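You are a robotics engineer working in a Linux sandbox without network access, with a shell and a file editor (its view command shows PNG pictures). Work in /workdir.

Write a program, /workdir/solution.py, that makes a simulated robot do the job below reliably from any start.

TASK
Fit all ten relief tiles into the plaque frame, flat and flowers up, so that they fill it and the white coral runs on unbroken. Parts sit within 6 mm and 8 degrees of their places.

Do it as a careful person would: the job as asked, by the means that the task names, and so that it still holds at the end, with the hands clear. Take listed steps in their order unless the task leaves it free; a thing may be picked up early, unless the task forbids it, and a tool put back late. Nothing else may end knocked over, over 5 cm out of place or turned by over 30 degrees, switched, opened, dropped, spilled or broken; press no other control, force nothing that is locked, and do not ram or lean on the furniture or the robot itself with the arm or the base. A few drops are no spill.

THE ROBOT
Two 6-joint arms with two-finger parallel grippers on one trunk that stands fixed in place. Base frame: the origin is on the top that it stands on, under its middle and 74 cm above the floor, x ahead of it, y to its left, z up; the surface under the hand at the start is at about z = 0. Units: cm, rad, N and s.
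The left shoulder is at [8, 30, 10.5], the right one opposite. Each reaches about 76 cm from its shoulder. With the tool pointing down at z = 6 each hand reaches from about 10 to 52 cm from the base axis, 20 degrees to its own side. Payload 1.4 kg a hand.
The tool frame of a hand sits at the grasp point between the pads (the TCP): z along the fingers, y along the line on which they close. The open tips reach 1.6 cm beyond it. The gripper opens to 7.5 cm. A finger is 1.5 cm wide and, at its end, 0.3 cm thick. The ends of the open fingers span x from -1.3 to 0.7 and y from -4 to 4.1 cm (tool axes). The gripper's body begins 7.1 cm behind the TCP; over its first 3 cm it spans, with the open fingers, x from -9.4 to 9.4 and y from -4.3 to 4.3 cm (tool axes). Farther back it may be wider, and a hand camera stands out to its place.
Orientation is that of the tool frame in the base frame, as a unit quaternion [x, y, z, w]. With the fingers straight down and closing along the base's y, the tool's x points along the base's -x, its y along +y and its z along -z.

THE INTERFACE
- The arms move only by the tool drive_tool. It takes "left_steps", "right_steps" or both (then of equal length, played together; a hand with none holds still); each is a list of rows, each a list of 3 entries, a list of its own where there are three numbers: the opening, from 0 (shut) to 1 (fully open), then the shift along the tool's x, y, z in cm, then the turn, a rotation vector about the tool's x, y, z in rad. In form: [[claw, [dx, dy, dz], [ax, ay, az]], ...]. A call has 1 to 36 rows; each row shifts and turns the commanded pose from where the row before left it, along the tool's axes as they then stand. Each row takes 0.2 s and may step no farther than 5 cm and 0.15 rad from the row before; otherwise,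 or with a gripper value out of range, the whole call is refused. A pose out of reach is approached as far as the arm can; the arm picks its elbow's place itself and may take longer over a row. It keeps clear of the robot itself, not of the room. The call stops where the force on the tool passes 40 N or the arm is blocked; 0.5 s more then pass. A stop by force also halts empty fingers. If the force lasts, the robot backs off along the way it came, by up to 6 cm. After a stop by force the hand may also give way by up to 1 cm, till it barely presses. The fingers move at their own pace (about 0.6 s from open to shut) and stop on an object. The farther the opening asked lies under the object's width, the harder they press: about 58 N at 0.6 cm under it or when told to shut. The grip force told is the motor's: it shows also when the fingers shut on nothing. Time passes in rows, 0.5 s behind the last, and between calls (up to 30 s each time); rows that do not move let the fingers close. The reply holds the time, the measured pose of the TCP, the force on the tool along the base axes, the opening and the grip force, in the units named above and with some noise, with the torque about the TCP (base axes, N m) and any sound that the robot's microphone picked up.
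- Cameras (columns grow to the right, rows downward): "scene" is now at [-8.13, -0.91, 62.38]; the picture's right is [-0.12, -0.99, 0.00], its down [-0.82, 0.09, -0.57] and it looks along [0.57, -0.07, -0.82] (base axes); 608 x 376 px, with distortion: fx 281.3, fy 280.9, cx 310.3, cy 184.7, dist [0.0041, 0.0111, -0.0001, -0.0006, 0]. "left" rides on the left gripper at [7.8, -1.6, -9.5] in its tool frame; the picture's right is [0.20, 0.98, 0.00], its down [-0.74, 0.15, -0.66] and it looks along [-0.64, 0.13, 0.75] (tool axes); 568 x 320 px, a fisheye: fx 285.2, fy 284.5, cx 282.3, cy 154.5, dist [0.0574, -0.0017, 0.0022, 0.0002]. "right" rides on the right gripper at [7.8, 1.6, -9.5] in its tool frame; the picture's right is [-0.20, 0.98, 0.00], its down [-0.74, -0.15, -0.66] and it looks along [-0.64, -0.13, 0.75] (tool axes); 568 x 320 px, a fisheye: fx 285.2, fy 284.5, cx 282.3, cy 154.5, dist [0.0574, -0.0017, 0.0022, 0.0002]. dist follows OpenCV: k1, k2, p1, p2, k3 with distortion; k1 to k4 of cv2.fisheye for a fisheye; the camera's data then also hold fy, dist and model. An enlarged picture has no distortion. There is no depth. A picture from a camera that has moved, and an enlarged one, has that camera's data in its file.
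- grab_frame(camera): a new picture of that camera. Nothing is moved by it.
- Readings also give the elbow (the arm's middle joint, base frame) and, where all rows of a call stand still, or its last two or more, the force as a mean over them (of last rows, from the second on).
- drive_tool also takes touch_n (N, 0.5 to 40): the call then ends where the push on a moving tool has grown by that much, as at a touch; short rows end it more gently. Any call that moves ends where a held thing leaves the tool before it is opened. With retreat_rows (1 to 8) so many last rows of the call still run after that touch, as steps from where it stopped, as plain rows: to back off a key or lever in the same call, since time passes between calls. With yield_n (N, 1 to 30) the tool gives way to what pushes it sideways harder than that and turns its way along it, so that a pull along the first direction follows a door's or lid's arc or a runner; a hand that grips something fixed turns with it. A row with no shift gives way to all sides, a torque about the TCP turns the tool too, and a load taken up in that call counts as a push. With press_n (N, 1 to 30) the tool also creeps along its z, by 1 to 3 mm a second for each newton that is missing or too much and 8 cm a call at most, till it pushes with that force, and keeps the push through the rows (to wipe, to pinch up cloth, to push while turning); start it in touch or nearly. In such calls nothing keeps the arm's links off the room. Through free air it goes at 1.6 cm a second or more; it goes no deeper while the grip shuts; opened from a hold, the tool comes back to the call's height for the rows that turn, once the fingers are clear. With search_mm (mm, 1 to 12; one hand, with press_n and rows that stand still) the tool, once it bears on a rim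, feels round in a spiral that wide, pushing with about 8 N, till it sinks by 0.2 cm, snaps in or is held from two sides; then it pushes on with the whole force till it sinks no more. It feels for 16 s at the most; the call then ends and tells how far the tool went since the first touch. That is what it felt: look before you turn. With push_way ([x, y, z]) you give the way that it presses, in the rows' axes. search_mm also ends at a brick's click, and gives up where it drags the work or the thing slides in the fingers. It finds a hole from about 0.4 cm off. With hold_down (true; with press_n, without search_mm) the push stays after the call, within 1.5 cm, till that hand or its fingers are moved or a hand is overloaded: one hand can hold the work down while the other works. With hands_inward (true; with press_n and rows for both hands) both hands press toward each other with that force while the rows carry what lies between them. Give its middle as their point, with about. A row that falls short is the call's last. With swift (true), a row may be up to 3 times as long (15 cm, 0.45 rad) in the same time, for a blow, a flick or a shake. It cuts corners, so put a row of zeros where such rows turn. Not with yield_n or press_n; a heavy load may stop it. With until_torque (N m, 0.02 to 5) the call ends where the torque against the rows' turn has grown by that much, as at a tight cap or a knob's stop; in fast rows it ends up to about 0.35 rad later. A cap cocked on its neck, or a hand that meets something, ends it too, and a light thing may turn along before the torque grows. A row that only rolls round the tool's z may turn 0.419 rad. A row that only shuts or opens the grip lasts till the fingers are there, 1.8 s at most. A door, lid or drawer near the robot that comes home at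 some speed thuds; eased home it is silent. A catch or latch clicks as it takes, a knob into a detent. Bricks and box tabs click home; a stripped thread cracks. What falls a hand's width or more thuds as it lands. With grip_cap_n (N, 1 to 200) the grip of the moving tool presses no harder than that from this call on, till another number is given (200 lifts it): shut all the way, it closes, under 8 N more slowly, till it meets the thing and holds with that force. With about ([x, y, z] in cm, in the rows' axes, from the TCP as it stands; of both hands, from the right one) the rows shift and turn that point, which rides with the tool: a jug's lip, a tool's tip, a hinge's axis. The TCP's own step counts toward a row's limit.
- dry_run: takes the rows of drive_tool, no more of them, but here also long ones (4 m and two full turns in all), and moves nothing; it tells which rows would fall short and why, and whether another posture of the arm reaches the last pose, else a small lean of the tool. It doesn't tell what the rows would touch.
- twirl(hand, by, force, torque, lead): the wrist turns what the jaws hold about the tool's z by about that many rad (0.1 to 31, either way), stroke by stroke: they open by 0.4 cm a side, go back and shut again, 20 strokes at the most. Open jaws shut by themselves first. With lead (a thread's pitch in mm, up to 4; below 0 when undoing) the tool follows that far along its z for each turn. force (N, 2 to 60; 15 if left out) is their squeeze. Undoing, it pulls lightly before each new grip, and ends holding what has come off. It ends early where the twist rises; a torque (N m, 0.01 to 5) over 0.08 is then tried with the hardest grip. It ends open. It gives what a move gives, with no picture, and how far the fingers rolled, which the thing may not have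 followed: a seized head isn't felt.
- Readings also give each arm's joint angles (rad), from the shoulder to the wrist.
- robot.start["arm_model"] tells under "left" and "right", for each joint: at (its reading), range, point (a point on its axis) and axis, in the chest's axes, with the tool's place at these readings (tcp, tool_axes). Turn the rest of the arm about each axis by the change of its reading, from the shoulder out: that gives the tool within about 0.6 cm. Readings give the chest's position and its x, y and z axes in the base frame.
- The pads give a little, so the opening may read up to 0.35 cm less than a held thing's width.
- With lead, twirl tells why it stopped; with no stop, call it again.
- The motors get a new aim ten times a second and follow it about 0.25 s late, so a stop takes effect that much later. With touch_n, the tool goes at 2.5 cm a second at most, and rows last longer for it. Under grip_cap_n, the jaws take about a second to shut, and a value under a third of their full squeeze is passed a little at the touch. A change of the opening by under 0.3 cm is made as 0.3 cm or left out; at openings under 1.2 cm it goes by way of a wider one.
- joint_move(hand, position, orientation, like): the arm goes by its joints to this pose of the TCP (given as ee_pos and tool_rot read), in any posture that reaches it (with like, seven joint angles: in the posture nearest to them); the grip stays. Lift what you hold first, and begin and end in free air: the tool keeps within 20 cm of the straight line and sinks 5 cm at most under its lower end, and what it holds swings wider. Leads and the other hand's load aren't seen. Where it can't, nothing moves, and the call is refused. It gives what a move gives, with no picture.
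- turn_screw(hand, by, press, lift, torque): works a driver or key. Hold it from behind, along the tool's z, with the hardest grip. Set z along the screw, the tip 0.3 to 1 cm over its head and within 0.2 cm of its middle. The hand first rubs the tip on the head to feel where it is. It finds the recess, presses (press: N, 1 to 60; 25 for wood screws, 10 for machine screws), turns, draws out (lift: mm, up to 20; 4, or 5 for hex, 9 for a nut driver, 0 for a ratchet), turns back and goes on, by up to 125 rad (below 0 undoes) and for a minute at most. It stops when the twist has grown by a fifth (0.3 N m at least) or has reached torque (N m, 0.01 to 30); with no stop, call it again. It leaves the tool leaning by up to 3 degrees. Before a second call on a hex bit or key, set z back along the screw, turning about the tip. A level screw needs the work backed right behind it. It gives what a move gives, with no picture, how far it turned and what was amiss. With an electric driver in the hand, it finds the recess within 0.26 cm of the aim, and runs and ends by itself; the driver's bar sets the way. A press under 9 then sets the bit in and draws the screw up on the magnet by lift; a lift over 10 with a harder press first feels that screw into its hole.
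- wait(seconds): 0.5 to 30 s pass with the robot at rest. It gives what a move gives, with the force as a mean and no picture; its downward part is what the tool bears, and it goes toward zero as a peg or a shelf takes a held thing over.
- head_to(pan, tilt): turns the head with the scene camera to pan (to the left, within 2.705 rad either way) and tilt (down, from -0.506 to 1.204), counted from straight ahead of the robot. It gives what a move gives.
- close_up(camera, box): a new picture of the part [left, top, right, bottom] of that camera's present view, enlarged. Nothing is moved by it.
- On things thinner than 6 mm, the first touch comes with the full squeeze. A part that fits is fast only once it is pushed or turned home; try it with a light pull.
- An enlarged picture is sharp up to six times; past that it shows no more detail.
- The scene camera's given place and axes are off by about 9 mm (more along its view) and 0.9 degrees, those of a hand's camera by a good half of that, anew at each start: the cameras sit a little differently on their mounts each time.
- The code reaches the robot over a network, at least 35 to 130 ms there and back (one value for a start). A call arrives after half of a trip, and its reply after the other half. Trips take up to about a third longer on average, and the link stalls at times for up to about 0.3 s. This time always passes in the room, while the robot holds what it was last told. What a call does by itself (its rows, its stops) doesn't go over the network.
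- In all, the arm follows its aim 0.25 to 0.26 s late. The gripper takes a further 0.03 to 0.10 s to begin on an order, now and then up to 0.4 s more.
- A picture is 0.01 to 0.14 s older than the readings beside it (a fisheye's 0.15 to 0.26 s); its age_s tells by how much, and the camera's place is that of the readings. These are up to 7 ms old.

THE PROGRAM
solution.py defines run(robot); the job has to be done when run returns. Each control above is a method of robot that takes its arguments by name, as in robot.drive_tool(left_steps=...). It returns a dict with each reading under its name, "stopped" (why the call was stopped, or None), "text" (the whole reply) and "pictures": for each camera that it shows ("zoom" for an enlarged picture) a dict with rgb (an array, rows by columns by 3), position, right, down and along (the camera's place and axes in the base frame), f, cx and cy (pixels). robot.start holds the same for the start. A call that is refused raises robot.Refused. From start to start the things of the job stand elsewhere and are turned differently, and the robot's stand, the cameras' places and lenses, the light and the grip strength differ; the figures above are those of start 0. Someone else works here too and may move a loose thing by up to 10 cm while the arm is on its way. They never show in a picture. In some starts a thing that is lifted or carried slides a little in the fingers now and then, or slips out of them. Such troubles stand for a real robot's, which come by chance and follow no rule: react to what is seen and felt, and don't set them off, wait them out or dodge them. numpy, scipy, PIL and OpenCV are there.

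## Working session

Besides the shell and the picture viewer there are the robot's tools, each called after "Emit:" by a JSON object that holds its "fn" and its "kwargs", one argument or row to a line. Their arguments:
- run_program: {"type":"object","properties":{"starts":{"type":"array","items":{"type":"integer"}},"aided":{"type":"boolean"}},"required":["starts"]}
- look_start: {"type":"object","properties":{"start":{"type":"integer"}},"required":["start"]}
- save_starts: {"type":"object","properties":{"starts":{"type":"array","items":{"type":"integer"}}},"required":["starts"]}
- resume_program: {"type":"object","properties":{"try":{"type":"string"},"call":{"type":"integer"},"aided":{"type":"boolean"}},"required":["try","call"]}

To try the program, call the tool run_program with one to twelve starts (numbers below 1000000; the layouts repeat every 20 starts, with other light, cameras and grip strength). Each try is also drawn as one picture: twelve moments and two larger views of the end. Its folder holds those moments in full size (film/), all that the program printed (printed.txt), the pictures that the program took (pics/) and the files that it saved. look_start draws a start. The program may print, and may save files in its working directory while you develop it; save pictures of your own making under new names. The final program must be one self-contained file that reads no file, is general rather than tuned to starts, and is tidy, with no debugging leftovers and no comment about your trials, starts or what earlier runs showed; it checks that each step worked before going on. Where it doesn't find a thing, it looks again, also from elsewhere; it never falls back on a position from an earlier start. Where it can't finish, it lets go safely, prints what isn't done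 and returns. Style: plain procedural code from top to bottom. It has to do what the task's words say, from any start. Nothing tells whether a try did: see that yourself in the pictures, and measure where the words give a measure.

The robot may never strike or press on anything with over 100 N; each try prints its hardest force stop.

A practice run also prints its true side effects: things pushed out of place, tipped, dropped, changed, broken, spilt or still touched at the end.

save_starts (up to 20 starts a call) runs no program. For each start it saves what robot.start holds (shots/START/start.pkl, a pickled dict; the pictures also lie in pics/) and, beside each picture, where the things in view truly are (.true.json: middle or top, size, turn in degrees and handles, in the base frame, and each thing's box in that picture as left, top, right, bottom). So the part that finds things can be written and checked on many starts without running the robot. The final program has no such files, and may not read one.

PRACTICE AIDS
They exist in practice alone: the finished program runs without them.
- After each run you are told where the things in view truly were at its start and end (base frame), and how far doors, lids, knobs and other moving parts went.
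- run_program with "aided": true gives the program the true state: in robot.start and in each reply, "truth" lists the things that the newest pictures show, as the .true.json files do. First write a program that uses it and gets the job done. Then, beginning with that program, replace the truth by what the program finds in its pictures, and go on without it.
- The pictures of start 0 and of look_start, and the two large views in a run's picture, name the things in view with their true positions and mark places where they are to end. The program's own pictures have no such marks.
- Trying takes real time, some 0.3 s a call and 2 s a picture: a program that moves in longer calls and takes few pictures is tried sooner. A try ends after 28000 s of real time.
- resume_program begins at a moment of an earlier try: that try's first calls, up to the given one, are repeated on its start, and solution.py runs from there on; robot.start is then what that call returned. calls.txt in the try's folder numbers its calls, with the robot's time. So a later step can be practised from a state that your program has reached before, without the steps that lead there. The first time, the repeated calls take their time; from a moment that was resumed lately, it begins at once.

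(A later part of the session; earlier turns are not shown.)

```bash
cd /workdir; python3 -c "
import json,pickle
for i in range(20):
    d=json.load(open(f'shots/{i}/pics/000_scene.true.json'))
    s=pickle.load(open(f'shots/{i}/start.pkl','rb'))
    print('start',i,s['left_ee_pos'],s['right_ee_pos'],s['head pan, tilt'],s['pictures']['scene']['position'],s['pictures']['scene']['f'],s['pictures']['left']['f'],s['pictures']['left']['rgb'].shape)
    for t in d['things']:
        print('   ',t['name'],t['centre'],t['size'],t['yaw'],t['tilt'],t['foot_top_z'], {k:v for k,v in t.items() if k not in ('name','centre','size','yaw','tilt','foot_top_z','box')} or '')
"
python3 -c "
import pickle,numpy as np,cv2
ims=[pickle.load(open(f'/workdir/shots/{i}/start.pkl','rb'))['pictures']['scene']['rgb'] for i in range(20)]
for k in range(4):
    a=ims[k*6:k*6+6]
    while len(a)<6:a.append(a[0]*0)
    m=np.vstack([np.hstack(a[j*2:j*2+2]) for j in range(3)])
    cv2.imwrite(f'/workdir/pics/m{k}.png',m[...,::-1])
"
```

```text
start 0 [39.98, 29.77, 11.04] [20.8, -51.64, 13.14] [-0.115, 0.963] [-8.13 -0.91 62.38] 281.3 285.2 (320, 568, 3)
    plaque frame [35.0, -4.0, 1.2] [29.0, 21.0, 2.3] -90.0 0 [0.0, 2.3] 
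    relief tile [20.4, 34.6, 2.4] [7.3, 7.4, 2.7] -155.0 0 [1.0, 3.7] 
    relief tile [23.8, 19.1, 2.2] [6.6, 7.8, 2.4] -114.0 0 [1.0, 3.4] 
    relief tile [37.0, 25.0, 2.4] [8.3, 8.1, 2.8] -65.0 0 [1.0, 3.8] 
    relief tile [39.1, 40.7, 1.8] [5.7, 8.8, 2.4] 157.0 8 [0.0, 3.7] 
    relief tile [57.0, -2.4, 1.4] [7.8, 9.8, 2.8] 126.0 0 [0.0, 2.8] 
    relief tile [17.3, -42.7, 1.2] [9.6, 6.0, 2.4] -74.0 0 [0.0, 2.4] 
    relief tile [31.6, -50.5, 1.4] [5.3, 8.5, 2.8] 102.0 0 [0.0, 2.8] 
    relief tile [34.4, -36.0, 2.4] [7.8, 9.6, 2.7] -133.0 0 [1.0, 3.7] 
    relief tile [55.3, -27.4, 1.8] [10.4, 5.7, 2.7] 117.0 11 [-0.6, 4.3] 
    relief tile [57.1, -43.5, 1.2] [7.7, 9.5, 2.4] -119.0 0 [0.0, 2.4] 
    tile board [36.0, 26.0, 0.5] [24.0, 32.0, 1.0] -90.0 0 [0.0, 1.0] 
    second tile board [36.0, -34.0, 0.5] [24.0, 32.0, 1.0] -90.0 0 [0.0, 1.0] 
start 1 [39.68, 29.78, 13.26] [39.88, -29.74, 13.07] [0.021, 0.953] [-8.    0.17 62.47] 244.5 285.2 (320, 568, 3)
    plaque frame [35.0, 6.0, 1.2] [29.0, 21.0, 2.3] -90.0 0 [0.0, 2.3] 
    relief tile [19.8, 46.9, 2.4] [7.3, 7.4, 2.7] 109.0 0 [1.0, 3.7] 
    relief tile [23.8, 29.1, 2.2] [6.6, 7.8, 2.4] -114.0 0 [1.0, 3.4] 
    relief tile [37.0, 35.0, 2.4] [8.3, 8.1, 2.8] -65.0 0 [1.0, 3.8] 
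    relief tile [39.7, 48.7, 2.1] [5.7, 8.8, 2.4] -144.0 12 [-0.2, 4.3] 
    relief tile [55.1, 25.7, 2.0] [7.8, 9.8, 2.8] 102.0 8 [-0.1, 4.1] 
    relief tile [22.2, -17.5, 2.2] [9.6, 6.0, 2.4] 43.0 0 [1.0, 3.4] 
    relief tile [24.4, -40.0, 2.1] [5.3, 8.5, 2.8] 3.0 9 [0.0, 4.1] 
    relief tile [34.2, -27.2, 2.4] [7.8, 9.6, 2.7] -130.0 0 [1.0, 3.7] 
    relief tile [56.1, -16.6, 1.7] [10.4, 5.7, 2.7] 41.0 9 [-0.6, 3.9] 
    relief tile [49.2, -40.5, 1.7] [7.7, 9.5, 2.4] 54.0 7 [-0.1, 3.5] 
    second tile board [35.7, -25.1, 0.5] [24.0, 32.0, 1.0] -87.0 0 [0.0, 1.0] 
    tile board [36.0, 36.0, 0.5] [24.0, 32.0, 1.0] -90.0 0 [0.0, 1.0] 
start 2 [19.1, 52.65, 12.86] [39.89, -29.73, 13.07] [0.374, 1.045] [-9.19  2.68 61.76] 255.7 285.2 (320, 568, 3)
    plaque frame [30.0, 16.0, 1.2] [29.0, 21.0, 2.3] -90.0 0 [0.0, 2.3] 
    relief tile [17.1, 57.2, 2.4] [7.3, 7.4, 2.7] -104.0 0 [1.0, 3.7] 
    relief tile [18.8, 39.1, 2.2] [6.6, 7.8, 2.4] -114.0 0 [1.0, 3.4] 
    relief tile [32.0, 45.0, 2.4] [8.3, 8.1, 2.8] -65.0 0 [1.0, 3.8] 
    relief tile [48.0, 58.4, 1.9] [5.7, 8.8, 2.4] -144.0 21 [-0.5, 4.3] 
    relief tile [49.8, 30.0, 1.4] [7.8, 9.8, 2.8] -98.0 0 [0.0, 2.8] 
    relief tile [18.0, -5.7, 2.2] [9.6, 6.0, 2.4] 40.0 0 [1.0, 3.4] 
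    relief tile [24.0, -30.8, 1.4] [5.3, 8.5, 2.8] 97.0 0 [0.0, 2.8] 
    relief tile [29.4, -16.0, 2.4] [7.8, 9.6, 2.7] -133.0 0 [1.0, 3.7] 
    relief tile [51.7, -1.9, 1.4] [10.4, 5.7, 2.7] -38.0 0 [0.0, 2.7] 
    relief tile [47.1, -23.6, 2.2] [7.7, 9.5, 2.4] -86.0 0 [1.0, 3.4] 
    tile board [31.0, 46.0, 0.5] [24.0, 32.0, 1.0] -90.0 0 [0.0, 1.0] 
    second tile board [31.0, -14.0, 0.5] [24.0, 32.0, 1.0] -90.0 0 [0.0, 1.0] 
start 3 [39.89, 29.73, 13.21] [39.84, -29.77, 13.11] [0.066, 0.942] [-7.95  0.53 62.56] 259.8 285.2 (320, 568, 3)
    plaque frame [35.0, 6.0, 1.2] [29.0, 21.0, 2.3] -90.0 0 [0.0, 2.3] 
    relief tile [23.3, 43.9, 2.4] [7.3, 7.4, 2.7] -6.0 0 [1.0, 3.7] 
    relief tile [23.8, 29.1, 2.2] [6.6, 7.8, 2.4] -114.0 0 [1.0, 3.4] 
    relief tile [37.0, 35.0, 2.4] [8.3, 8.1, 2.8] -65.0 0 [1.0, 3.8] 
    relief tile [36.1, 53.2, 1.2] [5.7, 8.8, 2.4] 101.0 0 [0.0, 2.4] 
    relief tile [54.0, 28.6, 2.1] [7.8, 9.8, 2.8] -178.0 11 [-0.1, 4.2] 
    relief tile [20.6, -17.9, 2.2] [9.6, 6.0, 2.4] 44.0 0 [1.0, 3.4] 
    relief tile [18.8, -36.0, 2.4] [5.3, 8.5, 2.8] -96.0 0 [1.0, 3.8] 
    relief tile [32.8, -27.3, 2.4] [7.8, 9.6, 2.7] -128.0 0 [1.0, 3.7] 
    relief tile [51.4, -20.5, 2.0] [10.4, 5.7, 2.7] 112.0 14 [-0.4, 4.4] 
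    relief tile [49.2, -39.3, 1.8] [7.7, 9.5, 2.4] -15.0 7 [-0.1, 3.6] 
    second tile board [34.3, -25.2, 0.5] [24.0, 32.0, 1.0] -86.0 0 [0.0, 1.0] 
    tile board [36.0, 36.0, 0.5] [24.0, 32.0, 1.0] -90.0 0 [0.0, 1.0] 
start 4 [39.87, 29.72, 12.87] [39.72, -29.73, 13.1] [0.284, 1.014] [-8.75  2.12 62.  ] 317.0 285.2 (320, 568, 3)
    plaque frame [30.0, 11.0, 1.2] [29.0, 21.0, 2.3] -90.0 0 [0.0, 2.3] 
    relief tile [15.8, 52.4, 2.4] [7.3, 7.4, 2.7] -111.0 0 [1.0, 3.7] 
    relief tile [18.8, 34.1, 2.2] [6.6, 7.8, 2.4] -114.0 0 [1.0, 3.4] 
    relief tile [32.0, 40.0, 2.4] [8.3, 8.1, 2.8] -65.0 0 [1.0, 3.8] 
    relief tile [41.9, 55.1, 1.9] [5.7, 8.8, 2.4] 170.0 9 [0.0, 3.8] 
    relief tile [51.9, 26.1, 1.4] [7.8, 9.8, 2.8] 10.0 0 [0.0, 2.8] 
    relief tile [16.7, -12.1, 2.2] [9.6, 6.0, 2.4] 39.0 0 [1.0, 3.4] 
    relief tile [15.5, -22.3, 2.4] [5.3, 8.5, 2.8] 80.0 0 [1.0, 3.8] 
    relief tile [28.1, -22.4, 2.4] [7.8, 9.6, 2.7] -133.0 0 [1.0, 3.7] 
    relief tile [52.6, -21.9, 1.4] [10.4, 5.7, 2.7] 89.0 0 [0.0, 2.7] 
    relief tile [48.7, -6.2, 1.7] [7.7, 9.5, 2.4] -52.0 13 [-0.9, 4.2] 
    second tile board [29.7, -20.4, 0.5] [24.0, 32.0, 1.0] -90.0 0 [0.0, 1.0] 
    tile board [31.0, 41.0, 0.5] [24.0, 32.0, 1.0] -90.0 0 [0.0, 1.0] 
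start 5 [20.96, 51.53, 13.21] [39.77, -29.71, 13.13] [0.262, 1.018] [-8.74  1.95 61.96] 304.5 285.2 (320, 568, 3)
    plaque frame [35.0, 16.0, 1.2] [29.0, 21.0, 2.3] -90.0 0 [0.0, 2.3] 
    relief tile [23.7, 56.4, 2.4] [7.3, 7.4, 2.7] -66.0 0 [1.0, 3.7] 
    relief tile [25.2, 40.6, 2.2] [6.6, 7.8, 2.4] -117.0 0 [1.0, 3.4] 
    relief tile [38.7, 45.8, 2.4] [8.3, 8.1, 2.8] -68.0 0 [1.0, 3.8] 
    relief tile [57.5, 53.1, 1.7] [5.7, 8.8, 2.4] 150.0 9 [-0.2, 3.6] 
    relief tile [54.7, 29.8, 1.4] [7.8, 9.8, 2.8] 163.0 0 [0.0, 2.8] 
    relief tile [23.0, -6.3, 2.2] [9.6, 6.0, 2.4] 40.0 0 [1.0, 3.4] 
    relief tile [21.5, -24.3, 2.4] [5.3, 8.5, 2.8] -109.0 0 [1.0, 3.8] 
    relief tile [34.6, -16.4, 2.4] [7.8, 9.6, 2.7] -132.0 0 [1.0, 3.7] 
    relief tile [56.2, -7.8, 1.4] [10.4, 5.7, 2.7] -57.0 0 [0.0, 2.7] 
    relief tile [49.6, -30.8, 1.2] [7.7, 9.5, 2.4] -133.0 0 [0.0, 2.4] 
    second tile board [36.1, -14.4, 0.5] [24.0, 32.0, 1.0] -89.0 0 [0.0, 1.0] 
    tile board [37.8, 46.9, 0.5] [24.0, 32.0, 1.0] -93.0 0 [0.0, 1.0] 
start 6 [20.88, 51.66, 13.34] [39.82, -29.78, 13.08] [0.173, 0.958] [-8.17  1.37 62.43] 310.3 285.2 (320, 568, 3)
    plaque frame [35.0, 16.0, 1.2] [29.0, 21.0, 2.3] -90.0 0 [0.0, 2.3] 
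    relief tile [26.6, 54.2, 2.4] [7.3, 7.4, 2.7] 82.0 0 [1.0, 3.7] 
    relief tile [26.0, 41.2, 2.2] [6.6, 7.8, 2.4] -111.0 0 [1.0, 3.4] 
    relief tile [38.8, 47.8, 2.4] [8.3, 8.1, 2.8] -62.0 0 [1.0, 3.8] 
    relief tile [55.4, 51.5, 1.9] [5.7, 8.8, 2.4] 37.0 9 [0.0, 3.9] 
    relief tile [56.9, 24.1, 1.4] [7.8, 9.8, 2.8] -90.0 0 [0.0, 2.8] 
    relief tile [21.3, -7.2, 2.2] [9.6, 6.0, 2.4] 40.0 0 [1.0, 3.4] 
    relief tile [19.9, -24.0, 2.4] [5.3, 8.5, 2.8] -69.0 0 [1.0, 3.8] 
    relief tile [32.9, -17.3, 2.4] [7.8, 9.6, 2.7] -132.0 0 [1.0, 3.7] 
    relief tile [55.2, -9.0, 1.4] [10.4, 5.7, 2.7] -154.0 0 [0.0, 2.7] 
    relief tile [32.6, -30.8, 1.8] [7.7, 9.5, 2.4] -7.0 7 [-0.1, 3.6] 
    second tile board [34.4, -15.3, 0.5] [24.0, 32.0, 1.0] -89.0 0 [0.0, 1.0] 
    tile board [37.8, 48.8, 0.5] [24.0, 32.0, 1.0] -87.0 0 [0.0, 1.0] 
start 7 [39.89, 29.74, 13.15] [39.86, -29.75, 13.1] [-0.176, 0.977] [-8.3  -1.37 62.28] 269.6 285.2 (320, 568, 3)
    plaque frame [35.0, -4.0, 1.2] [29.0, 21.0, 2.3] -90.0 0 [0.0, 2.3] 
    relief tile [23.1, 35.9, 2.4] [7.3, 7.4, 2.7] 122.0 0 [1.0, 3.7] 
    relief tile [23.8, 19.1, 2.2] [6.6, 7.8, 2.4] -114.0 0 [1.0, 3.4] 
    relief tile [37.0, 25.0, 2.4] [8.3, 8.1, 2.8] -65.0 0 [1.0, 3.8] 
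    relief tile [35.9, 41.2, 1.6] [5.7, 8.8, 2.4] -97.0 11 [-0.3, 3.4] 
    relief tile [54.6, 15.1, 2.1] [7.8, 9.8, 2.8] 113.0 9 [-0.4, 4.5] 
    relief tile [23.5, -27.0, 2.2] [9.6, 6.0, 2.4] 41.0 0 [1.0, 3.4] 
    relief tile [16.1, -45.5, 1.4] [5.3, 8.5, 2.8] -103.0 0 [0.0, 2.8] 
    relief tile [35.1, -37.0, 2.4] [7.8, 9.6, 2.7] -131.0 0 [1.0, 3.7] 
    relief tile [52.9, -13.7, 1.4] [10.4, 5.7, 2.7] -103.0 0 [0.0, 2.7] 
    relief tile [57.2, -41.6, 1.6] [7.7, 9.5, 2.4] -109.0 11 [-0.8, 4.0] 
    tile board [36.0, 26.0, 0.5] [24.0, 32.0, 1.0] -90.0 0 [0.0, 1.0] 
    second tile board [36.7, -35.0, 0.5] [24.0, 32.0, 1.0] -89.0 0 [0.0, 1.0] 
start 8 [39.82, 29.71, 13.51] [39.88, -29.74, 13.13] [0.087, 0.892] [-7.64  0.73 62.97] 256.5 285.2 (320, 568, 3)
    plaque frame [35.0, 6.0, 1.2] [29.0, 21.0, 2.3] -90.0 0 [0.0, 2.3] 
    relief tile [26.2, 47.0, 2.4] [7.3, 7.4, 2.7] -123.0 0 [1.0, 3.7] 
    relief tile [23.8, 29.1, 2.2] [6.6, 7.8, 2.4] -114.0 0 [1.0, 3.4] 
    relief tile [37.0, 35.0, 2.4] [8.3, 8.1, 2.8] -65.0 0 [1.0, 3.8] 
    relief tile [48.0, 48.5, 2.1] [5.7, 8.8, 2.4] -38.0 14 [-0.3, 4.5] 
    relief tile [57.4, 29.7, 1.4] [7.8, 9.8, 2.8] 75.0 0 [0.0, 2.8] 
    relief tile [18.1, -23.2, 2.0] [9.6, 6.0, 2.4] 1.0 10 [-0.1, 4.0] 
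    relief tile [19.6, -38.6, 2.1] [5.3, 8.5, 2.8] -177.0 10 [0.0, 4.3] 
    relief tile [33.9, -26.9, 2.4] [7.8, 9.6, 2.7] -134.0 0 [1.0, 3.7] 
    relief tile [54.6, -2.9, 1.4] [10.4, 5.7, 2.7] 153.0 0 [0.0, 2.7] 
    relief tile [54.8, -29.4, 1.8] [7.7, 9.5, 2.4] -42.0 8 [-0.2, 3.8] 
    second tile board [35.5, -24.9, 0.5] [24.0, 32.0, 1.0] -91.0 0 [0.0, 1.0] 
    tile board [36.0, 36.0, 0.5] [24.0, 32.0, 1.0] -90.0 0 [0.0, 1.0] 
start 9 [39.78, 29.73, 13.16] [39.88, -29.74, 13.12] [0.168, 0.932] [-7.98  1.36 62.64] 287.6 285.2 (320, 568, 3)
    plaque frame [30.0, 11.0, 1.2] [29.0, 21.0, 2.3] -90.0 0 [0.0, 2.3] 
    relief tile [19.3, 51.1, 2.4] [7.3, 7.4, 2.7] -107.0 0 [1.0, 3.7] 
    relief tile [19.5, 36.8, 2.2] [6.6, 7.8, 2.4] -118.0 0 [1.0, 3.4] 
    relief tile [33.0, 41.9, 2.4] [8.3, 8.1, 2.8] -68.0 0 [1.0, 3.8] 
    relief tile [45.1, 53.5, 2.2] [5.7, 8.8, 2.4] 152.0 0 [1.0, 3.4] 
    relief tile [51.9, 24.0, 1.4] [7.8, 9.8, 2.8] 177.0 0 [0.0, 2.8] 
    relief tile [16.5, -11.7, 2.2] [9.6, 6.0, 2.4] 38.0 0 [1.0, 3.4] 
    relief tile [39.4, -26.1, 2.4] [5.3, 8.5, 2.8] 6.0 0 [1.0, 3.8] 
    relief tile [27.6, -22.2, 2.4] [7.8, 9.6, 2.7] -134.0 0 [1.0, 3.7] 
    relief tile [49.3, -16.4, 1.4] [10.4, 5.7, 2.7] -120.0 0 [0.0, 2.7] 
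    relief tile [31.6, -36.2, 1.2] [7.7, 9.5, 2.4] -90.0 0 [0.0, 2.4] 
    second tile board [29.3, -20.3, 0.5] [24.0, 32.0, 1.0] -91.0 0 [0.0, 1.0] 
    tile board [32.1, 43.0, 0.5] [24.0, 32.0, 1.0] -93.0 0 [0.0, 1.0] 
start 10 [39.96, 29.75, 11.3] [39.96, -29.72, 13.02] [0.014, 0.925] [-7.82  0.11 62.7 ] 275.8 285.2 (320, 568, 3)
    plaque frame [35.0, -4.0, 1.2] [29.0, 21.0, 2.3] -90.0 0 [0.0, 2.3] 
    relief tile [19.1, 35.9, 2.2] [7.3, 7.4, 2.7] -61.0 11 [-0.1, 4.5] 
    relief tile [23.8, 19.1, 2.2] [6.6, 7.8, 2.4] -114.0 0 [1.0, 3.4] 
    relief tile [37.0, 25.0, 2.4] [8.3, 8.1, 2.8] -65.0 0 [1.0, 3.8] 
    relief tile [43.3, 43.8, 1.2] [5.7, 8.8, 2.4] -102.0 0 [0.0, 2.4] 
    relief tile [55.3, 31.3, 1.9] [7.8, 9.8, 2.8] 45.0 9 [-0.5, 4.3] 
    relief tile [54.8, -9.7, 1.2] [9.6, 6.0, 2.4] -110.0 0 [0.0, 2.4] 
    relief tile [21.6, -43.0, 2.4] [5.3, 8.5, 2.8] -161.0 0 [1.0, 3.8] 
    relief tile [32.9, -37.0, 2.4] [7.8, 9.6, 2.7] -131.0 0 [1.0, 3.7] 
    relief tile [55.5, -29.8, 1.4] [10.4, 5.7, 2.7] -18.0 0 [0.0, 2.7] 
    relief tile [51.5, -48.9, 1.9] [7.7, 9.5, 2.4] 31.0 9 [-0.1, 3.8] 
    tile board [36.0, 26.0, 0.5] [24.0, 32.0, 1.0] -90.0 0 [0.0, 1.0] 
    second tile board [34.4, -35.0, 0.5] [24.0, 32.0, 1.0] -88.0 0 [0.0, 1.0] 
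start 11 [22.61, 50.44, 13.57] [39.73, -29.79, 13.1] [0.098, 0.984] [-8.27  0.76 62.22] 281.4 285.2 (320, 568, 3)
    plaque frame [35.0, 11.0, 1.2] [29.0, 21.0, 2.3] -90.0 0 [0.0, 2.3] 
    relief tile [26.9, 51.9, 2.4] [7.3, 7.4, 2.7] -7.0 0 [1.0, 3.7] 
    relief tile [23.8, 34.1, 2.2] [6.6, 7.8, 2.4] -114.0 0 [1.0, 3.4] 
    relief tile [37.0, 40.0, 2.4] [8.3, 8.1, 2.8] -65.0 0 [1.0, 3.8] 
    relief tile [38.3, 56.6, 1.7] [5.7, 8.8, 2.4] 6.0 7 [-0.1, 3.5] 
    relief tile [55.0, 32.2, 2.0] [7.8, 9.8, 2.8] -88.0 8 [0.0, 4.1] 
    relief tile [22.4, -11.0, 2.2] [9.6, 6.0, 2.4] 38.0 0 [1.0, 3.4] 
    relief tile [17.2, -27.3, 1.9] [5.3, 8.5, 2.8] -25.0 18 [-0.7, 4.6] 
    relief tile [33.5, -21.6, 2.4] [7.8, 9.6, 2.7] -135.0 0 [1.0, 3.7] 
    relief tile [54.7, -15.3, 1.8] [10.4, 5.7, 2.7] -6.0 12 [-0.8, 4.3] 
    relief tile [33.3, -35.7, 1.7] [7.7, 9.5, 2.4] 51.0 7 [0.0, 3.5] 
    second tile board [35.1, -19.7, 0.5] [24.0, 32.0, 1.0] -92.0 0 [0.0, 1.0] 
    tile board [36.0, 41.0, 0.5] [24.0, 32.0, 1.0] -90.0 0 [0.0, 1.0] 
start 12 [39.67, 29.72, 13.3] [39.83, -29.74, 13.1] [0.094, 0.843] [-7.34  0.82 63.39] 272.3 285.2 (320, 568, 3)
    plaque frame [35.0, 11.0, 1.2] [29.0, 21.0, 2.3] -90.0 0 [0.0, 2.3] 
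    relief tile [17.2, 49.6, 1.9] [7.3, 7.4, 2.7] 90.0 9 [0.0, 3.9] 
    relief tile [23.8, 34.1, 2.2] [6.6, 7.8, 2.4] -114.0 0 [1.0, 3.4] 
    relief tile [37.0, 40.0, 2.4] [8.3, 8.1, 2.8] -65.0 0 [1.0, 3.8] 
    relief tile [56.5, 36.9, 1.2] [5.7, 8.8, 2.4] 64.0 0 [0.0, 2.4] 
    relief tile [54.8, 23.5, 1.4] [7.8, 9.8, 2.8] -128.0 0 [0.0, 2.8] 
    relief tile [23.0, -10.7, 2.2] [9.6, 6.0, 2.4] 40.0 0 [1.0, 3.4] 
    relief tile [30.8, -35.2, 1.7] [5.3, 8.5, 2.8] 59.0 13 [-0.5, 3.9] 
    relief tile [34.4, -21.0, 2.4] [7.8, 9.6, 2.7] -133.0 0 [1.0, 3.7] 
    relief tile [56.8, -18.5, 1.7] [10.4, 5.7, 2.7] 139.0 8 [-0.5, 3.9] 
    relief tile [52.1, -32.6, 2.0] [7.7, 9.5, 2.4] -155.0 9 [-0.1, 4.1] 
    second tile board [36.0, -19.0, 0.5] [24.0, 32.0, 1.0] -90.0 0 [0.0, 1.0] 
    tile board [36.0, 41.0, 0.5] [24.0, 32.0, 1.0] -90.0 0 [0.0, 1.0] 
start 13 [24.97, 48.37, 11.99] [39.95, -29.74, 13.07] [0.035, 1.004] [-8.37  0.27 62.08] 253.8 285.2 (320, 568, 3)
    plaque frame [35.0, 6.0, 1.2] [29.0, 21.0, 2.3] -90.0 0 [0.0, 2.3] 
    relief tile [24.9, 47.2, 2.4] [7.3, 7.4, 2.7] 30.0 0 [1.0, 3.7] 
    relief tile [23.3, 32.3, 2.2] [6.6, 7.8, 2.4] -118.0 0 [1.0, 3.4] 
    relief tile [36.8, 37.4, 2.4] [8.3, 8.1, 2.8] -68.0 0 [1.0, 3.8] 
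    relief tile [47.6, 53.8, 1.7] [5.7, 8.8, 2.4] 7.0 7 [-0.1, 3.5] 
    relief tile [55.6, 29.8, 1.4] [7.8, 9.8, 2.8] 179.0 0 [0.0, 2.8] 
    relief tile [23.0, -17.0, 2.2] [9.6, 6.0, 2.4] 39.0 0 [1.0, 3.4] 
    relief tile [18.6, -32.3, 2.1] [5.3, 8.5, 2.8] -73.0 12 [-0.3, 4.6] 
    relief tile [34.4, -27.3, 2.4] [7.8, 9.6, 2.7] -133.0 0 [1.0, 3.7] 
    relief tile [55.9, 10.2, 1.4] [10.4, 5.7, 2.7] 113.0 0 [0.0, 2.7] 
    relief tile [54.2, -36.2, 1.9] [7.7, 9.5, 2.4] -89.0 8 [0.0, 3.8] 
    second tile board [36.0, -25.3, 0.5] [24.0, 32.0, 1.0] -90.0 0 [0.0, 1.0] 
    tile board [35.9, 38.5, 0.5] [24.0, 32.0, 1.0] -93.0 0 [0.0, 1.0] 
start 14 [39.86, 29.75, 13.2] [39.96, -29.72, 13.09] [0.136, 1.059] [-8.86  0.98 61.66] 306.3 285.2 (320, 568, 3)
    plaque frame [35.0, 6.0, 1.2] [29.0, 21.0, 2.3] -90.0 0 [0.0, 2.3] 
    relief tile [19.2, 45.8, 2.0] [7.3, 7.4, 2.7] 59.0 12 [-0.4, 4.4] 
    relief tile [25.8, 29.8, 2.2] [6.6, 7.8, 2.4] -111.0 0 [1.0, 3.4] 
    relief tile [38.6, 36.5, 2.4] [8.3, 8.1, 2.8] -62.0 0 [1.0, 3.8] 
    relief tile [40.9, 50.6, 2.0] [5.7, 8.8, 2.4] -132.0 12 [-0.2, 4.2] 
    relief tile [54.0, 12.5, 1.4] [7.8, 9.8, 2.8] 54.0 0 [0.0, 2.8] 
    relief tile [24.1, -27.7, 2.2] [9.6, 6.0, 2.4] 77.0 0 [1.0, 3.4] 
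    relief tile [20.3, -39.1, 2.1] [5.3, 8.5, 2.8] 103.0 9 [0.0, 4.1] 
    relief tile [36.2, -26.6, 2.4] [7.8, 9.6, 2.7] -131.0 0 [1.0, 3.7] 
    relief tile [55.0, -25.8, 2.1] [10.4, 5.7, 2.7] 160.0 13 [-0.5, 4.8] 
    relief tile [31.9, -40.8, 1.2] [7.7, 9.5, 2.4] 92.0 0 [0.0, 2.4] 
    second tile board [37.8, -24.6, 0.5] [24.0, 32.0, 1.0] -88.0 0 [0.0, 1.0] 
    tile board [37.6, 37.4, 0.5] [24.0, 32.0, 1.0] -86.0 0 [0.0, 1.0] 
start 15 [39.83, 29.72, 13.48] [39.77, -29.76, 13.01] [0.112, 0.991] [-8.33  0.86 62.16] 303.3 285.2 (320, 568, 3)
    plaque frame [35.0, 6.0, 1.2] [29.0, 21.0, 2.3] -90.0 0 [0.0, 2.3] 
    relief tile [16.9, 45.8, 2.0] [7.3, 7.4, 2.7] 158.0 10 [-0.2, 4.2] 
    relief tile [23.6, 31.0, 2.2] [6.6, 7.8, 2.4] -112.0 0 [1.0, 3.4] 
    relief tile [36.5, 37.4, 2.4] [8.3, 8.1, 2.8] -63.0 0 [1.0, 3.8] 
    relief tile [34.7, 53.4, 1.8] [5.7, 8.8, 2.4] 4.0 8 [0.0, 3.6] 
    relief tile [56.3, 37.2, 1.4] [7.8, 9.8, 2.8] -33.0 0 [0.0, 2.8] 
    relief tile [23.0, -15.7, 2.2] [9.6, 6.0, 2.4] 40.0 0 [1.0, 3.4] 
    relief tile [17.0, -36.2, 2.0] [5.3, 8.5, 2.8] 52.0 7 [0.0, 4.1] 
    relief tile [34.4, -26.0, 2.4] [7.8, 9.6, 2.7] -133.0 0 [1.0, 3.7] 
    relief tile [55.4, 0.1, 1.4] [10.4, 5.7, 2.7] 47.0 0 [0.0, 2.7] 
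    relief tile [53.7, -39.2, 1.6] [7.7, 9.5, 2.4] -165.0 12 [-0.8, 4.0] 
    second tile board [36.0, -24.0, 0.5] [24.0, 32.0, 1.0] -90.0 0 [0.0, 1.0] 
    tile board [35.5, 38.4, 0.5] [24.0, 32.0, 1.0] -88.0 0 [0.0, 1.0] 
start 16 [39.96, 29.76, 10.93] [39.89, -29.77, 13.1] [-0.115, 0.876] [-7.56 -0.97 63.1 ] 294.6 285.2 (320, 568, 3)
    plaque frame [35.0, -4.0, 1.2] [29.0, 21.0, 2.3] -90.0 0 [0.0, 2.3] 
    relief tile [25.5, 33.8, 2.4] [7.3, 7.4, 2.7] 83.0 0 [1.0, 3.7] 
    relief tile [25.3, 20.7, 2.2] [6.6, 7.8, 2.4] -110.0 0 [1.0, 3.4] 
    relief tile [37.9, 27.7, 2.4] [8.3, 8.1, 2.8] -60.0 0 [1.0, 3.8] 
    relief tile [47.4, 44.6, 1.8] [5.7, 8.8, 2.4] 121.0 8 [0.0, 3.6] 
    relief tile [53.2, -4.2, 1.4] [7.8, 9.8, 2.8] -3.0 0 [0.0, 2.8] 
    relief tile [22.1, -26.7, 2.2] [9.6, 6.0, 2.4] 40.0 0 [1.0, 3.4] 
    relief tile [21.5, -44.2, 2.4] [5.3, 8.5, 2.8] 76.0 0 [1.0, 3.8] 
    relief tile [33.6, -36.9, 2.4] [7.8, 9.6, 2.7] -132.0 0 [1.0, 3.7] 
    relief tile [52.6, -26.7, 2.0] [10.4, 5.7, 2.7] 93.0 15 [-0.1, 4.2] 
    relief tile [49.4, -47.3, 2.1] [7.7, 9.5, 2.4] -71.0 12 [-0.1, 4.4] 
    tile board [36.9, 28.7, 0.5] [24.0, 32.0, 1.0] -85.0 0 [0.0, 1.0] 
    second tile board [35.2, -34.9, 0.5] [24.0, 32.0, 1.0] -90.0 0 [0.0, 1.0] 
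start 17 [39.91, 29.71, 12.44] [39.85, -29.71, 13.1] [0.026, 0.836] [-7.26  0.24 63.45] 291.8 285.2 (320, 568, 3)
    plaque frame [35.0, -4.0, 1.2] [29.0, 21.0, 2.3] -90.0 0 [0.0, 2.3] 
    relief tile [20.8, 36.6, 2.4] [7.3, 7.4, 2.7] 105.0 0 [1.0, 3.7] 
    relief tile [24.2, 21.1, 2.2] [6.6, 7.8, 2.4] -116.0 0 [1.0, 3.4] 
    relief tile [37.6, 26.6, 2.4] [8.3, 8.1, 2.8] -67.0 0 [1.0, 3.8] 
    relief tile [43.4, 43.1, 1.2] [5.7, 8.8, 2.4] 101.0 0 [0.0, 2.4] 
    relief tile [54.3, 12.7, 1.4] [7.8, 9.8, 2.8] -34.0 0 [0.0, 2.8] 
    relief tile [23.0, -25.7, 2.2] [9.6, 6.0, 2.4] 40.0 0 [1.0, 3.4] 
    relief tile [34.9, -50.6, 1.4] [5.3, 8.5, 2.8] 175.0 0 [0.0, 2.8] 
    relief tile [34.4, -36.0, 2.4] [7.8, 9.6, 2.7] -133.0 0 [1.0, 3.7] 
    relief tile [55.6, -2.7, 1.4] [10.4, 5.7, 2.7] 50.0 0 [0.0, 2.7] 
    relief tile [54.9, -20.9, 1.8] [7.7, 9.5, 2.4] -23.0 12 [-0.4, 3.9] 
    tile board [36.6, 27.7, 0.5] [24.0, 32.0, 1.0] -91.0 0 [0.0, 1.0] 
    second tile board [36.0, -34.0, 0.5] [24.0, 32.0, 1.0] -90.0 0 [0.0, 1.0] 
start 18 [39.93, 29.72, 12.88] [39.8, -29.74, 13.09] [-0.155, 0.895] [-7.72 -1.3  62.95] 229.4 285.2 (320, 568, 3)
    plaque frame [35.0, 6.0, 1.2] [29.0, 21.0, 2.3] -90.0 0 [0.0, 2.3] 
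    relief tile [25.1, 42.0, 2.4] [7.3, 7.4, 2.7] 79.0 0 [1.0, 3.7] 
    relief tile [23.8, 29.1, 2.2] [6.6, 7.8, 2.4] -114.0 0 [1.0, 3.4] 
    relief tile [37.0, 35.0, 2.4] [8.3, 8.1, 2.8] -65.0 0 [1.0, 3.8] 
    relief tile [57.3, 29.9, 1.2] [5.7, 8.8, 2.4] 151.0 0 [0.0, 2.4] 
    relief tile [54.4, 0.2, 1.4] [7.8, 9.8, 2.8] 112.0 0 [0.0, 2.8] 
    relief tile [23.0, -15.7, 2.2] [9.6, 6.0, 2.4] 40.0 0 [1.0, 3.4] 
    relief tile [24.2, -41.2, 1.4] [5.3, 8.5, 2.8] 73.0 0 [0.0, 2.8] 
    relief tile [34.4, -26.0, 2.4] [7.8, 9.6, 2.7] -133.0 0 [1.0, 3.7] 
    relief tile [53.4, -12.1, 2.1] [10.4, 5.7, 2.7] -74.0 16 [0.0, 4.1] 
    relief tile [55.9, -25.7, 1.7] [7.7, 9.5, 2.4] 135.0 7 [-0.3, 3.7] 
    second tile board [36.0, -24.0, 0.5] [24.0, 32.0, 1.0] -90.0 0 [0.0, 1.0] 
    tile board [36.0, 36.0, 0.5] [24.0, 32.0, 1.0] -90.0 0 [0.0, 1.0] 
start 19 [25.3, 48.06, 12.4] [39.88, -29.74, 13.12] [-0.009, 0.862] [-7.41 -0.07 63.22] 249.7 285.2 (320, 568, 3)
    plaque frame [35.0, 6.0, 1.2] [29.0, 21.0, 2.3] -90.0 0 [0.0, 2.3] 
    relief tile [22.4, 46.2, 2.4] [7.3, 7.4, 2.7] 46.0 0 [1.0, 3.7] 
    relief tile [23.1, 30.6, 2.2] [6.6, 7.8, 2.4] -114.0 0 [1.0, 3.4] 
    relief tile [36.2, 36.6, 2.4] [8.3, 8.1, 2.8] -64.0 0 [1.0, 3.8] 
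    relief tile [45.4, 50.8, 2.0] [5.7, 8.8, 2.4] 25.0 11 [-0.1, 4.1] 
    relief tile [52.9, 30.1, 2.2] [7.8, 9.8, 2.8] -74.0 10 [-0.2, 4.5] 
    relief tile [23.0, -15.7, 2.2] [9.6, 6.0, 2.4] 40.0 0 [1.0, 3.4] 
    relief tile [35.0, -41.0, 1.4] [5.3, 8.5, 2.8] 74.0 0 [0.0, 2.8] 
    relief tile [34.4, -26.0, 2.4] [7.8, 9.6, 2.7] -133.0 0 [1.0, 3.7] 
    relief tile [55.6, -17.7, 1.4] [10.4, 5.7, 2.7] -45.0 0 [0.0, 2.7] 
    relief tile [51.1, -39.8, 1.6] [7.7, 9.5, 2.4] 147.0 11 [-0.7, 3.9] 
    second tile board [36.0, -24.0, 0.5] [24.0, 32.0, 1.0] -90.0 0 [0.0, 1.0] 
    tile board [35.2, 37.6, 0.5] [24.0, 32.0, 1.0] -89.0 0 [0.0, 1.0] 
```

View /workdir/pics/m0.png

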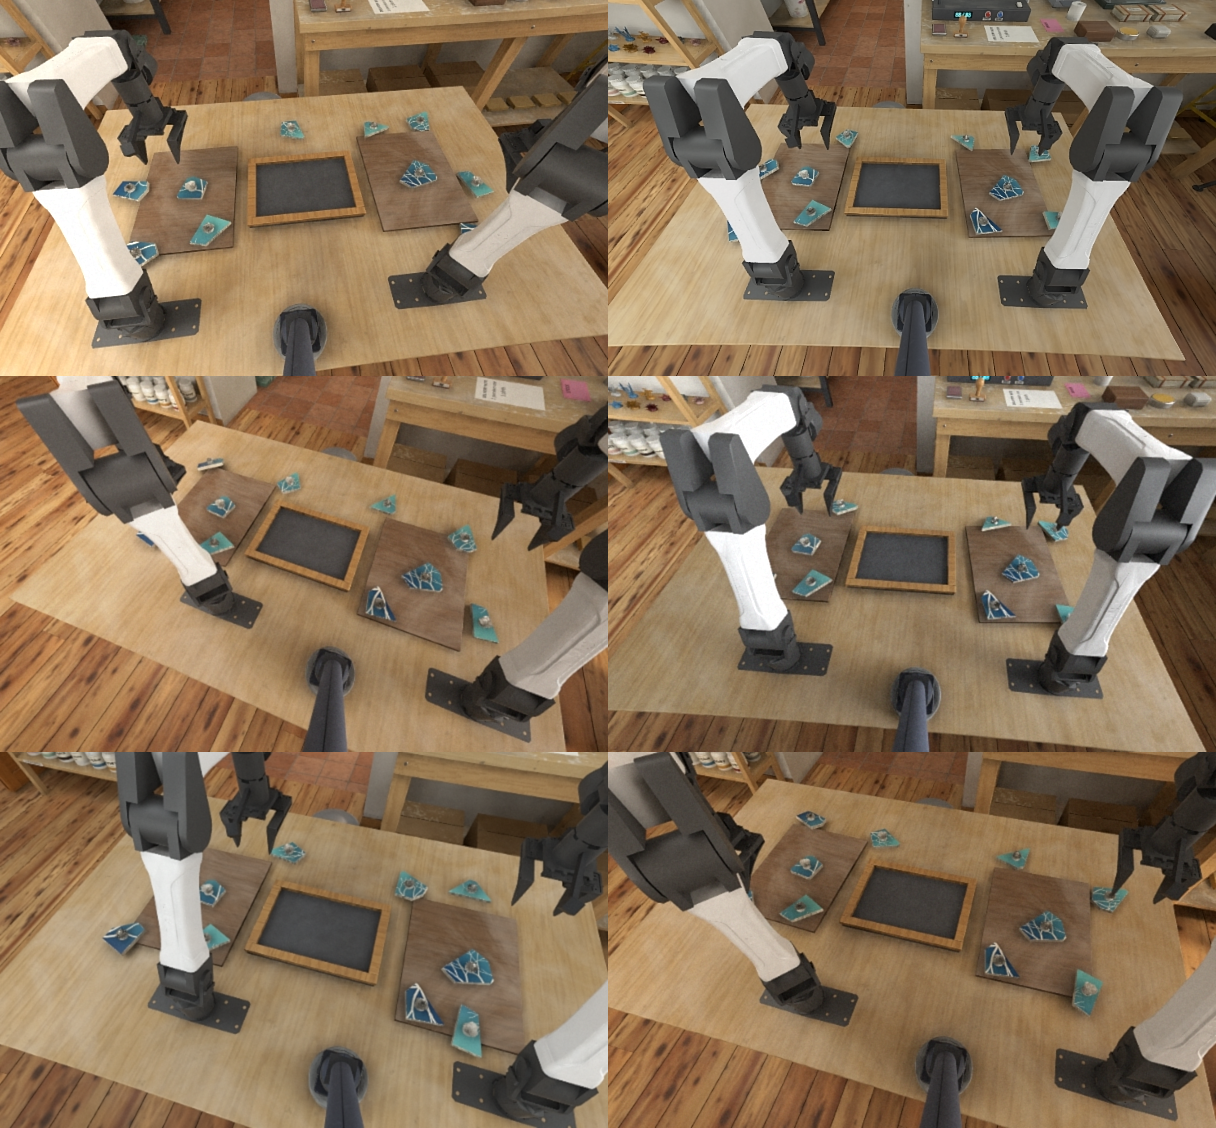

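```bash
cd /workdir; cat > solution.py <<'EOF'
import numpy as np, pickle, time
def run(robot):
    s=robot.start
    out=[]
    print(s['truth'] if 'truth' in s else None)
    for t in s['truth'] if isinstance(s['truth'],list) else []:
        print(t)
    cam=s['pictures']['scene']
    def proj(p):
        d=np.array(p)-cam['position']
        return cam['cx']+cam['f']*d@cam['right']/(d@cam['along']),cam['cy']+cam['f']*d@cam['down']/(d@cam['along'])
    for p,w in (([35,-4,1],140),([34.4,-36,2],100),([23.8,19.1,2],100),([37,25,2],60)):
        u,v=proj(p)
        r=robot.close_up(camera='scene',box=[int(u-w/2),int(v-w*.31),int(u+w/2),int(v+w*.31)])
        print(r['text'])
        print({k:(v if k!='rgb' else v.shape) for k,v in r['pictures']['zoom'].items()}, r['pictures'].keys())
        out.append(r)
    r=robot.close_up(camera='left',box=[360,0,500,140]); out.append(r)
    print({k:(v if k!='rgb' else v.shape) for k,v in r['pictures']['zoom'].items()})
    r=robot.close_up(camera='right',box=[240,60,520,220]); out.append(r)
    print({k:(v if k!='rgb' else v.shape) for k,v in r['pictures']['zoom'].items()})
    r=robot.drive_tool(left_steps=[[1,[2,0,-1],[0,0,0]]]*4); out.append(r)
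    print(r['text'],r['pictures'].keys(), r.keys())
    r=robot.grab_frame(camera='left'); out.append(r)
    print(r['text'],r['pictures'].keys(), r.keys())
    r=robot.close_up(camera='left',box=[0,0,568,320]); out.append(r)
    print({k:(v if k!='rgb' else v.shape) for k,v in r['pictures']['zoom'].items()})
    r=robot.dry_run(left_steps=[[1,[2,0,-1],[0,0,0]]]*4); print(r)
    r=robot.head_to(pan=0.5,tilt=1.0); print(r['text'],r['pictures'].keys())
    r=robot.wait(seconds=0.5); print(r['text'],r['pictures'].keys())
    pickle.dump(out,open('out.pkl','wb'))
EOF
```

```text
(no output)
```

Emit:
{"fn": "run_program", "kwargs": {
  "starts": [0],
  "aided": true
}}

```text
start 0: the program ran to its end; ended at 4 s after 12 calls; force stops 0; side effects: none; picture: runs/003_start0/film.png
truly, at the start (base frame, cm): plaque frame middle [35.0, -4.0, 1.2], turned -90.0 degrees; relief tile middle [20.4, 34.6, 2.4], turned -155.0 degrees; relief tile middle [23.8, 19.1, 2.2], turned -114.0 degrees; relief tile middle [37.0, 25.0, 2.4], turned -65.0 degrees; relief tile middle [39.1, 40.7, 1.8], turned 157.0 degrees; relief tile middle [57.0, -2.4, 1.4], turned 126.0 degrees; relief tile middle [17.3, -42.7, 1.2], turned -74.0 degrees; relief tile middle [31.6, -50.5, 1.4], turned 102.0 degrees; relief tile middle [34.4, -36.0, 2.4], turned -133.0 degrees; relief tile middle [55.3, -27.4, 1.8], turned 117.0 degrees; relief tile middle [57.1, -43.5, 1.2], turned -119.0 degrees; tile board middle [36.0, 26.0, 0.5], turned -90.0 degrees; second tile board middle [36.0, -34.0, 0.5], turned -90.0 degrees
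truly, at the end (base frame, cm): plaque frame middle [35.0, -4.0, 1.2], turned -90.0 degrees; relief tile middle [20.4, 34.6, 2.4], turned -155.0 degrees; relief tile middle [23.8, 19.1, 2.2], turned -114.0 degrees; relief tile middle [37.0, 25.0, 2.4], turned -65.0 degrees; relief tile middle [39.1, 40.7, 1.8], turned 157.0 degrees; relief tile middle [57.0, -2.4, 1.4], turned 126.0 degrees; relief tile middle [17.3, -42.7, 1.2], turned -74.0 degrees; relief tile middle [31.6, -50.5, 1.4], turned 102.0 degrees; relief tile middle [34.4, -36.0, 2.4], turned -133.0 degrees; relief tile middle [55.3, -27.4, 1.8], turned 117.0 degrees; relief tile middle [57.1, -43.5, 1.2], turned -119.0 degrees; tile board middle [36.0, 26.0, 0.5], turned -90.0 degrees; second tile board middle [36.0, -34.0, 0.5], turned -90.0 degrees
_z': [0.0, 2.8]}, {'name': 'relief tile', 'centre': [17.3, -42.7, 1.2], 'size': [9.6, 6.0, 2.4], 'yaw': -74.0, 'tilt': 0, 'foot_top_z': [0.0, 2.4]}, {'name': 'relief tile', 'centre': [31.6, -50.5, 1.4], 'size': [5.3, 8.5, 2.8], 'yaw': 102.0, 'tilt': 0, 'foot_top_z': [0.0, 2.8]}, {'name': 'relief tile', 'centre': [34.4, -36.0, 2.4], 'size': [7.8, 9.6, 2.7], 'yaw': -133.0, 'tilt': 0, 'foot_top_z': [1.0, 3.7]}, {'name': 'relief tile', 'centre': [55.3, -27.4, 1.8], 'size': [10.4, 5.7, 2.7], 'yaw': 117.0, 'tilt': 11, 'foot_top_z': [-0.6, 4.3]}, {'name': 'relief tile', 'centre': [57.1, -43.5, 1.2], 'size': [7.7, 9.5, 2.4], 'yaw': -119.0, 'tilt': 0, 'foot_top_z': [0.0, 2.4]}, {'name': 'tile board', 'centre': [36.0, 26.0, 0.5], 'size': [24.0, 32.0, 1.0], 'yaw': -90.0, 'tilt': 0, 'foot_top_z': [0.0, 1.0]}, {'name': 'second tile board', 'centre': [36.0, -34.0, 0.5], 'size': [24.0, 32.0, 1.0], 'yaw': -90.0, 'tilt': 0, 'foot_top_z': [0.0, 1.0]}], 'pictures': {}}
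t: 3.3
left_ee_pos: [31.98, 29.76, 14.97]
left_tool_rot: [-0.001, 1.0, -0.002, 0.005]
left_ft_force: [1.8, 0.1, 0.7]
left_torque: [-0.01, 0.05, -0.04]
left_finger_gap: 7.5
left_grip_force: 0.0
left_joint angles: [0.005, 0.115, 0.0, 1.604, 1.414, 1.567, 0.007]
left_elbow: [11.1, 29.99, 36.7]
right_ee_pos: [20.8, -51.65, 13.13]
right_tool_rot: [0.002, 1.0, -0.003, -0.002]
right_ft_force: [0.1, -0.1, -0.5]
right_torque: [0.01, 0.01, 0.01]
right_finger_gap: 7.5
right_grip_force: 0.0
right_joint angles: [-0.841, 0.065, 0.0, 1.735, 1.34, 1.578, -0.838]
right_elbow: [8.51, -32.7, 36.8]
chest position: [0.0, -0.01, 10.5]
chest axes: [[1.0, 0.0, 0.0], [0.0, 1.0, 0.0], [0.0, 0.0, 1.0]]
head pan, tilt: [0.497, 1.002] dict_keys([])
t: 4.3
left_ee_pos: [31.97, 29.76, 14.97]
left_tool_rot: [-0.001, 1.0, -0.002, 0.005]
left_ft_force: [2.5, -0.1, 1.0]
left_mean force: [2.35, 0.26, 1.08]
left_torque: [0.01, -0.02, -0.01]
left_finger_gap: 7.5
left_grip_force: 0.0
left_joint angles: [0.005, 0.115, 0.0, 1.604, 1.414, 1.567, 0.007]
left_elbow: [11.1, 29.99, 36.7]
right_ee_pos: [20.8, -51.65, 13.13]
right_tool_rot: [0.002, 1.0, -0.003, -0.002]
right_ft_force: [-0.5, -1.0, 0.2]
right_mean force: [0.15, -0.42, 0.04]
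right_torque: [0.0, 0.01, -0.03]
right_finger_gap: 7.5
right_grip_force: 0.0
right_joint angles: [-0.841, 0.065, 0.0, 1.735, 1.34, 1.578, -0.838]
right_elbow: [8.51, -32.7, 36.8]
chest position: [0.0, -0.01, 10.5]
chest axes: [[1.0, 0.0, 0.0], [0.0, 1.0, 0.0], [0.0, 0.0, 1.0]]
head pan, tilt: [0.497, 1.002] dict_keys([])
```

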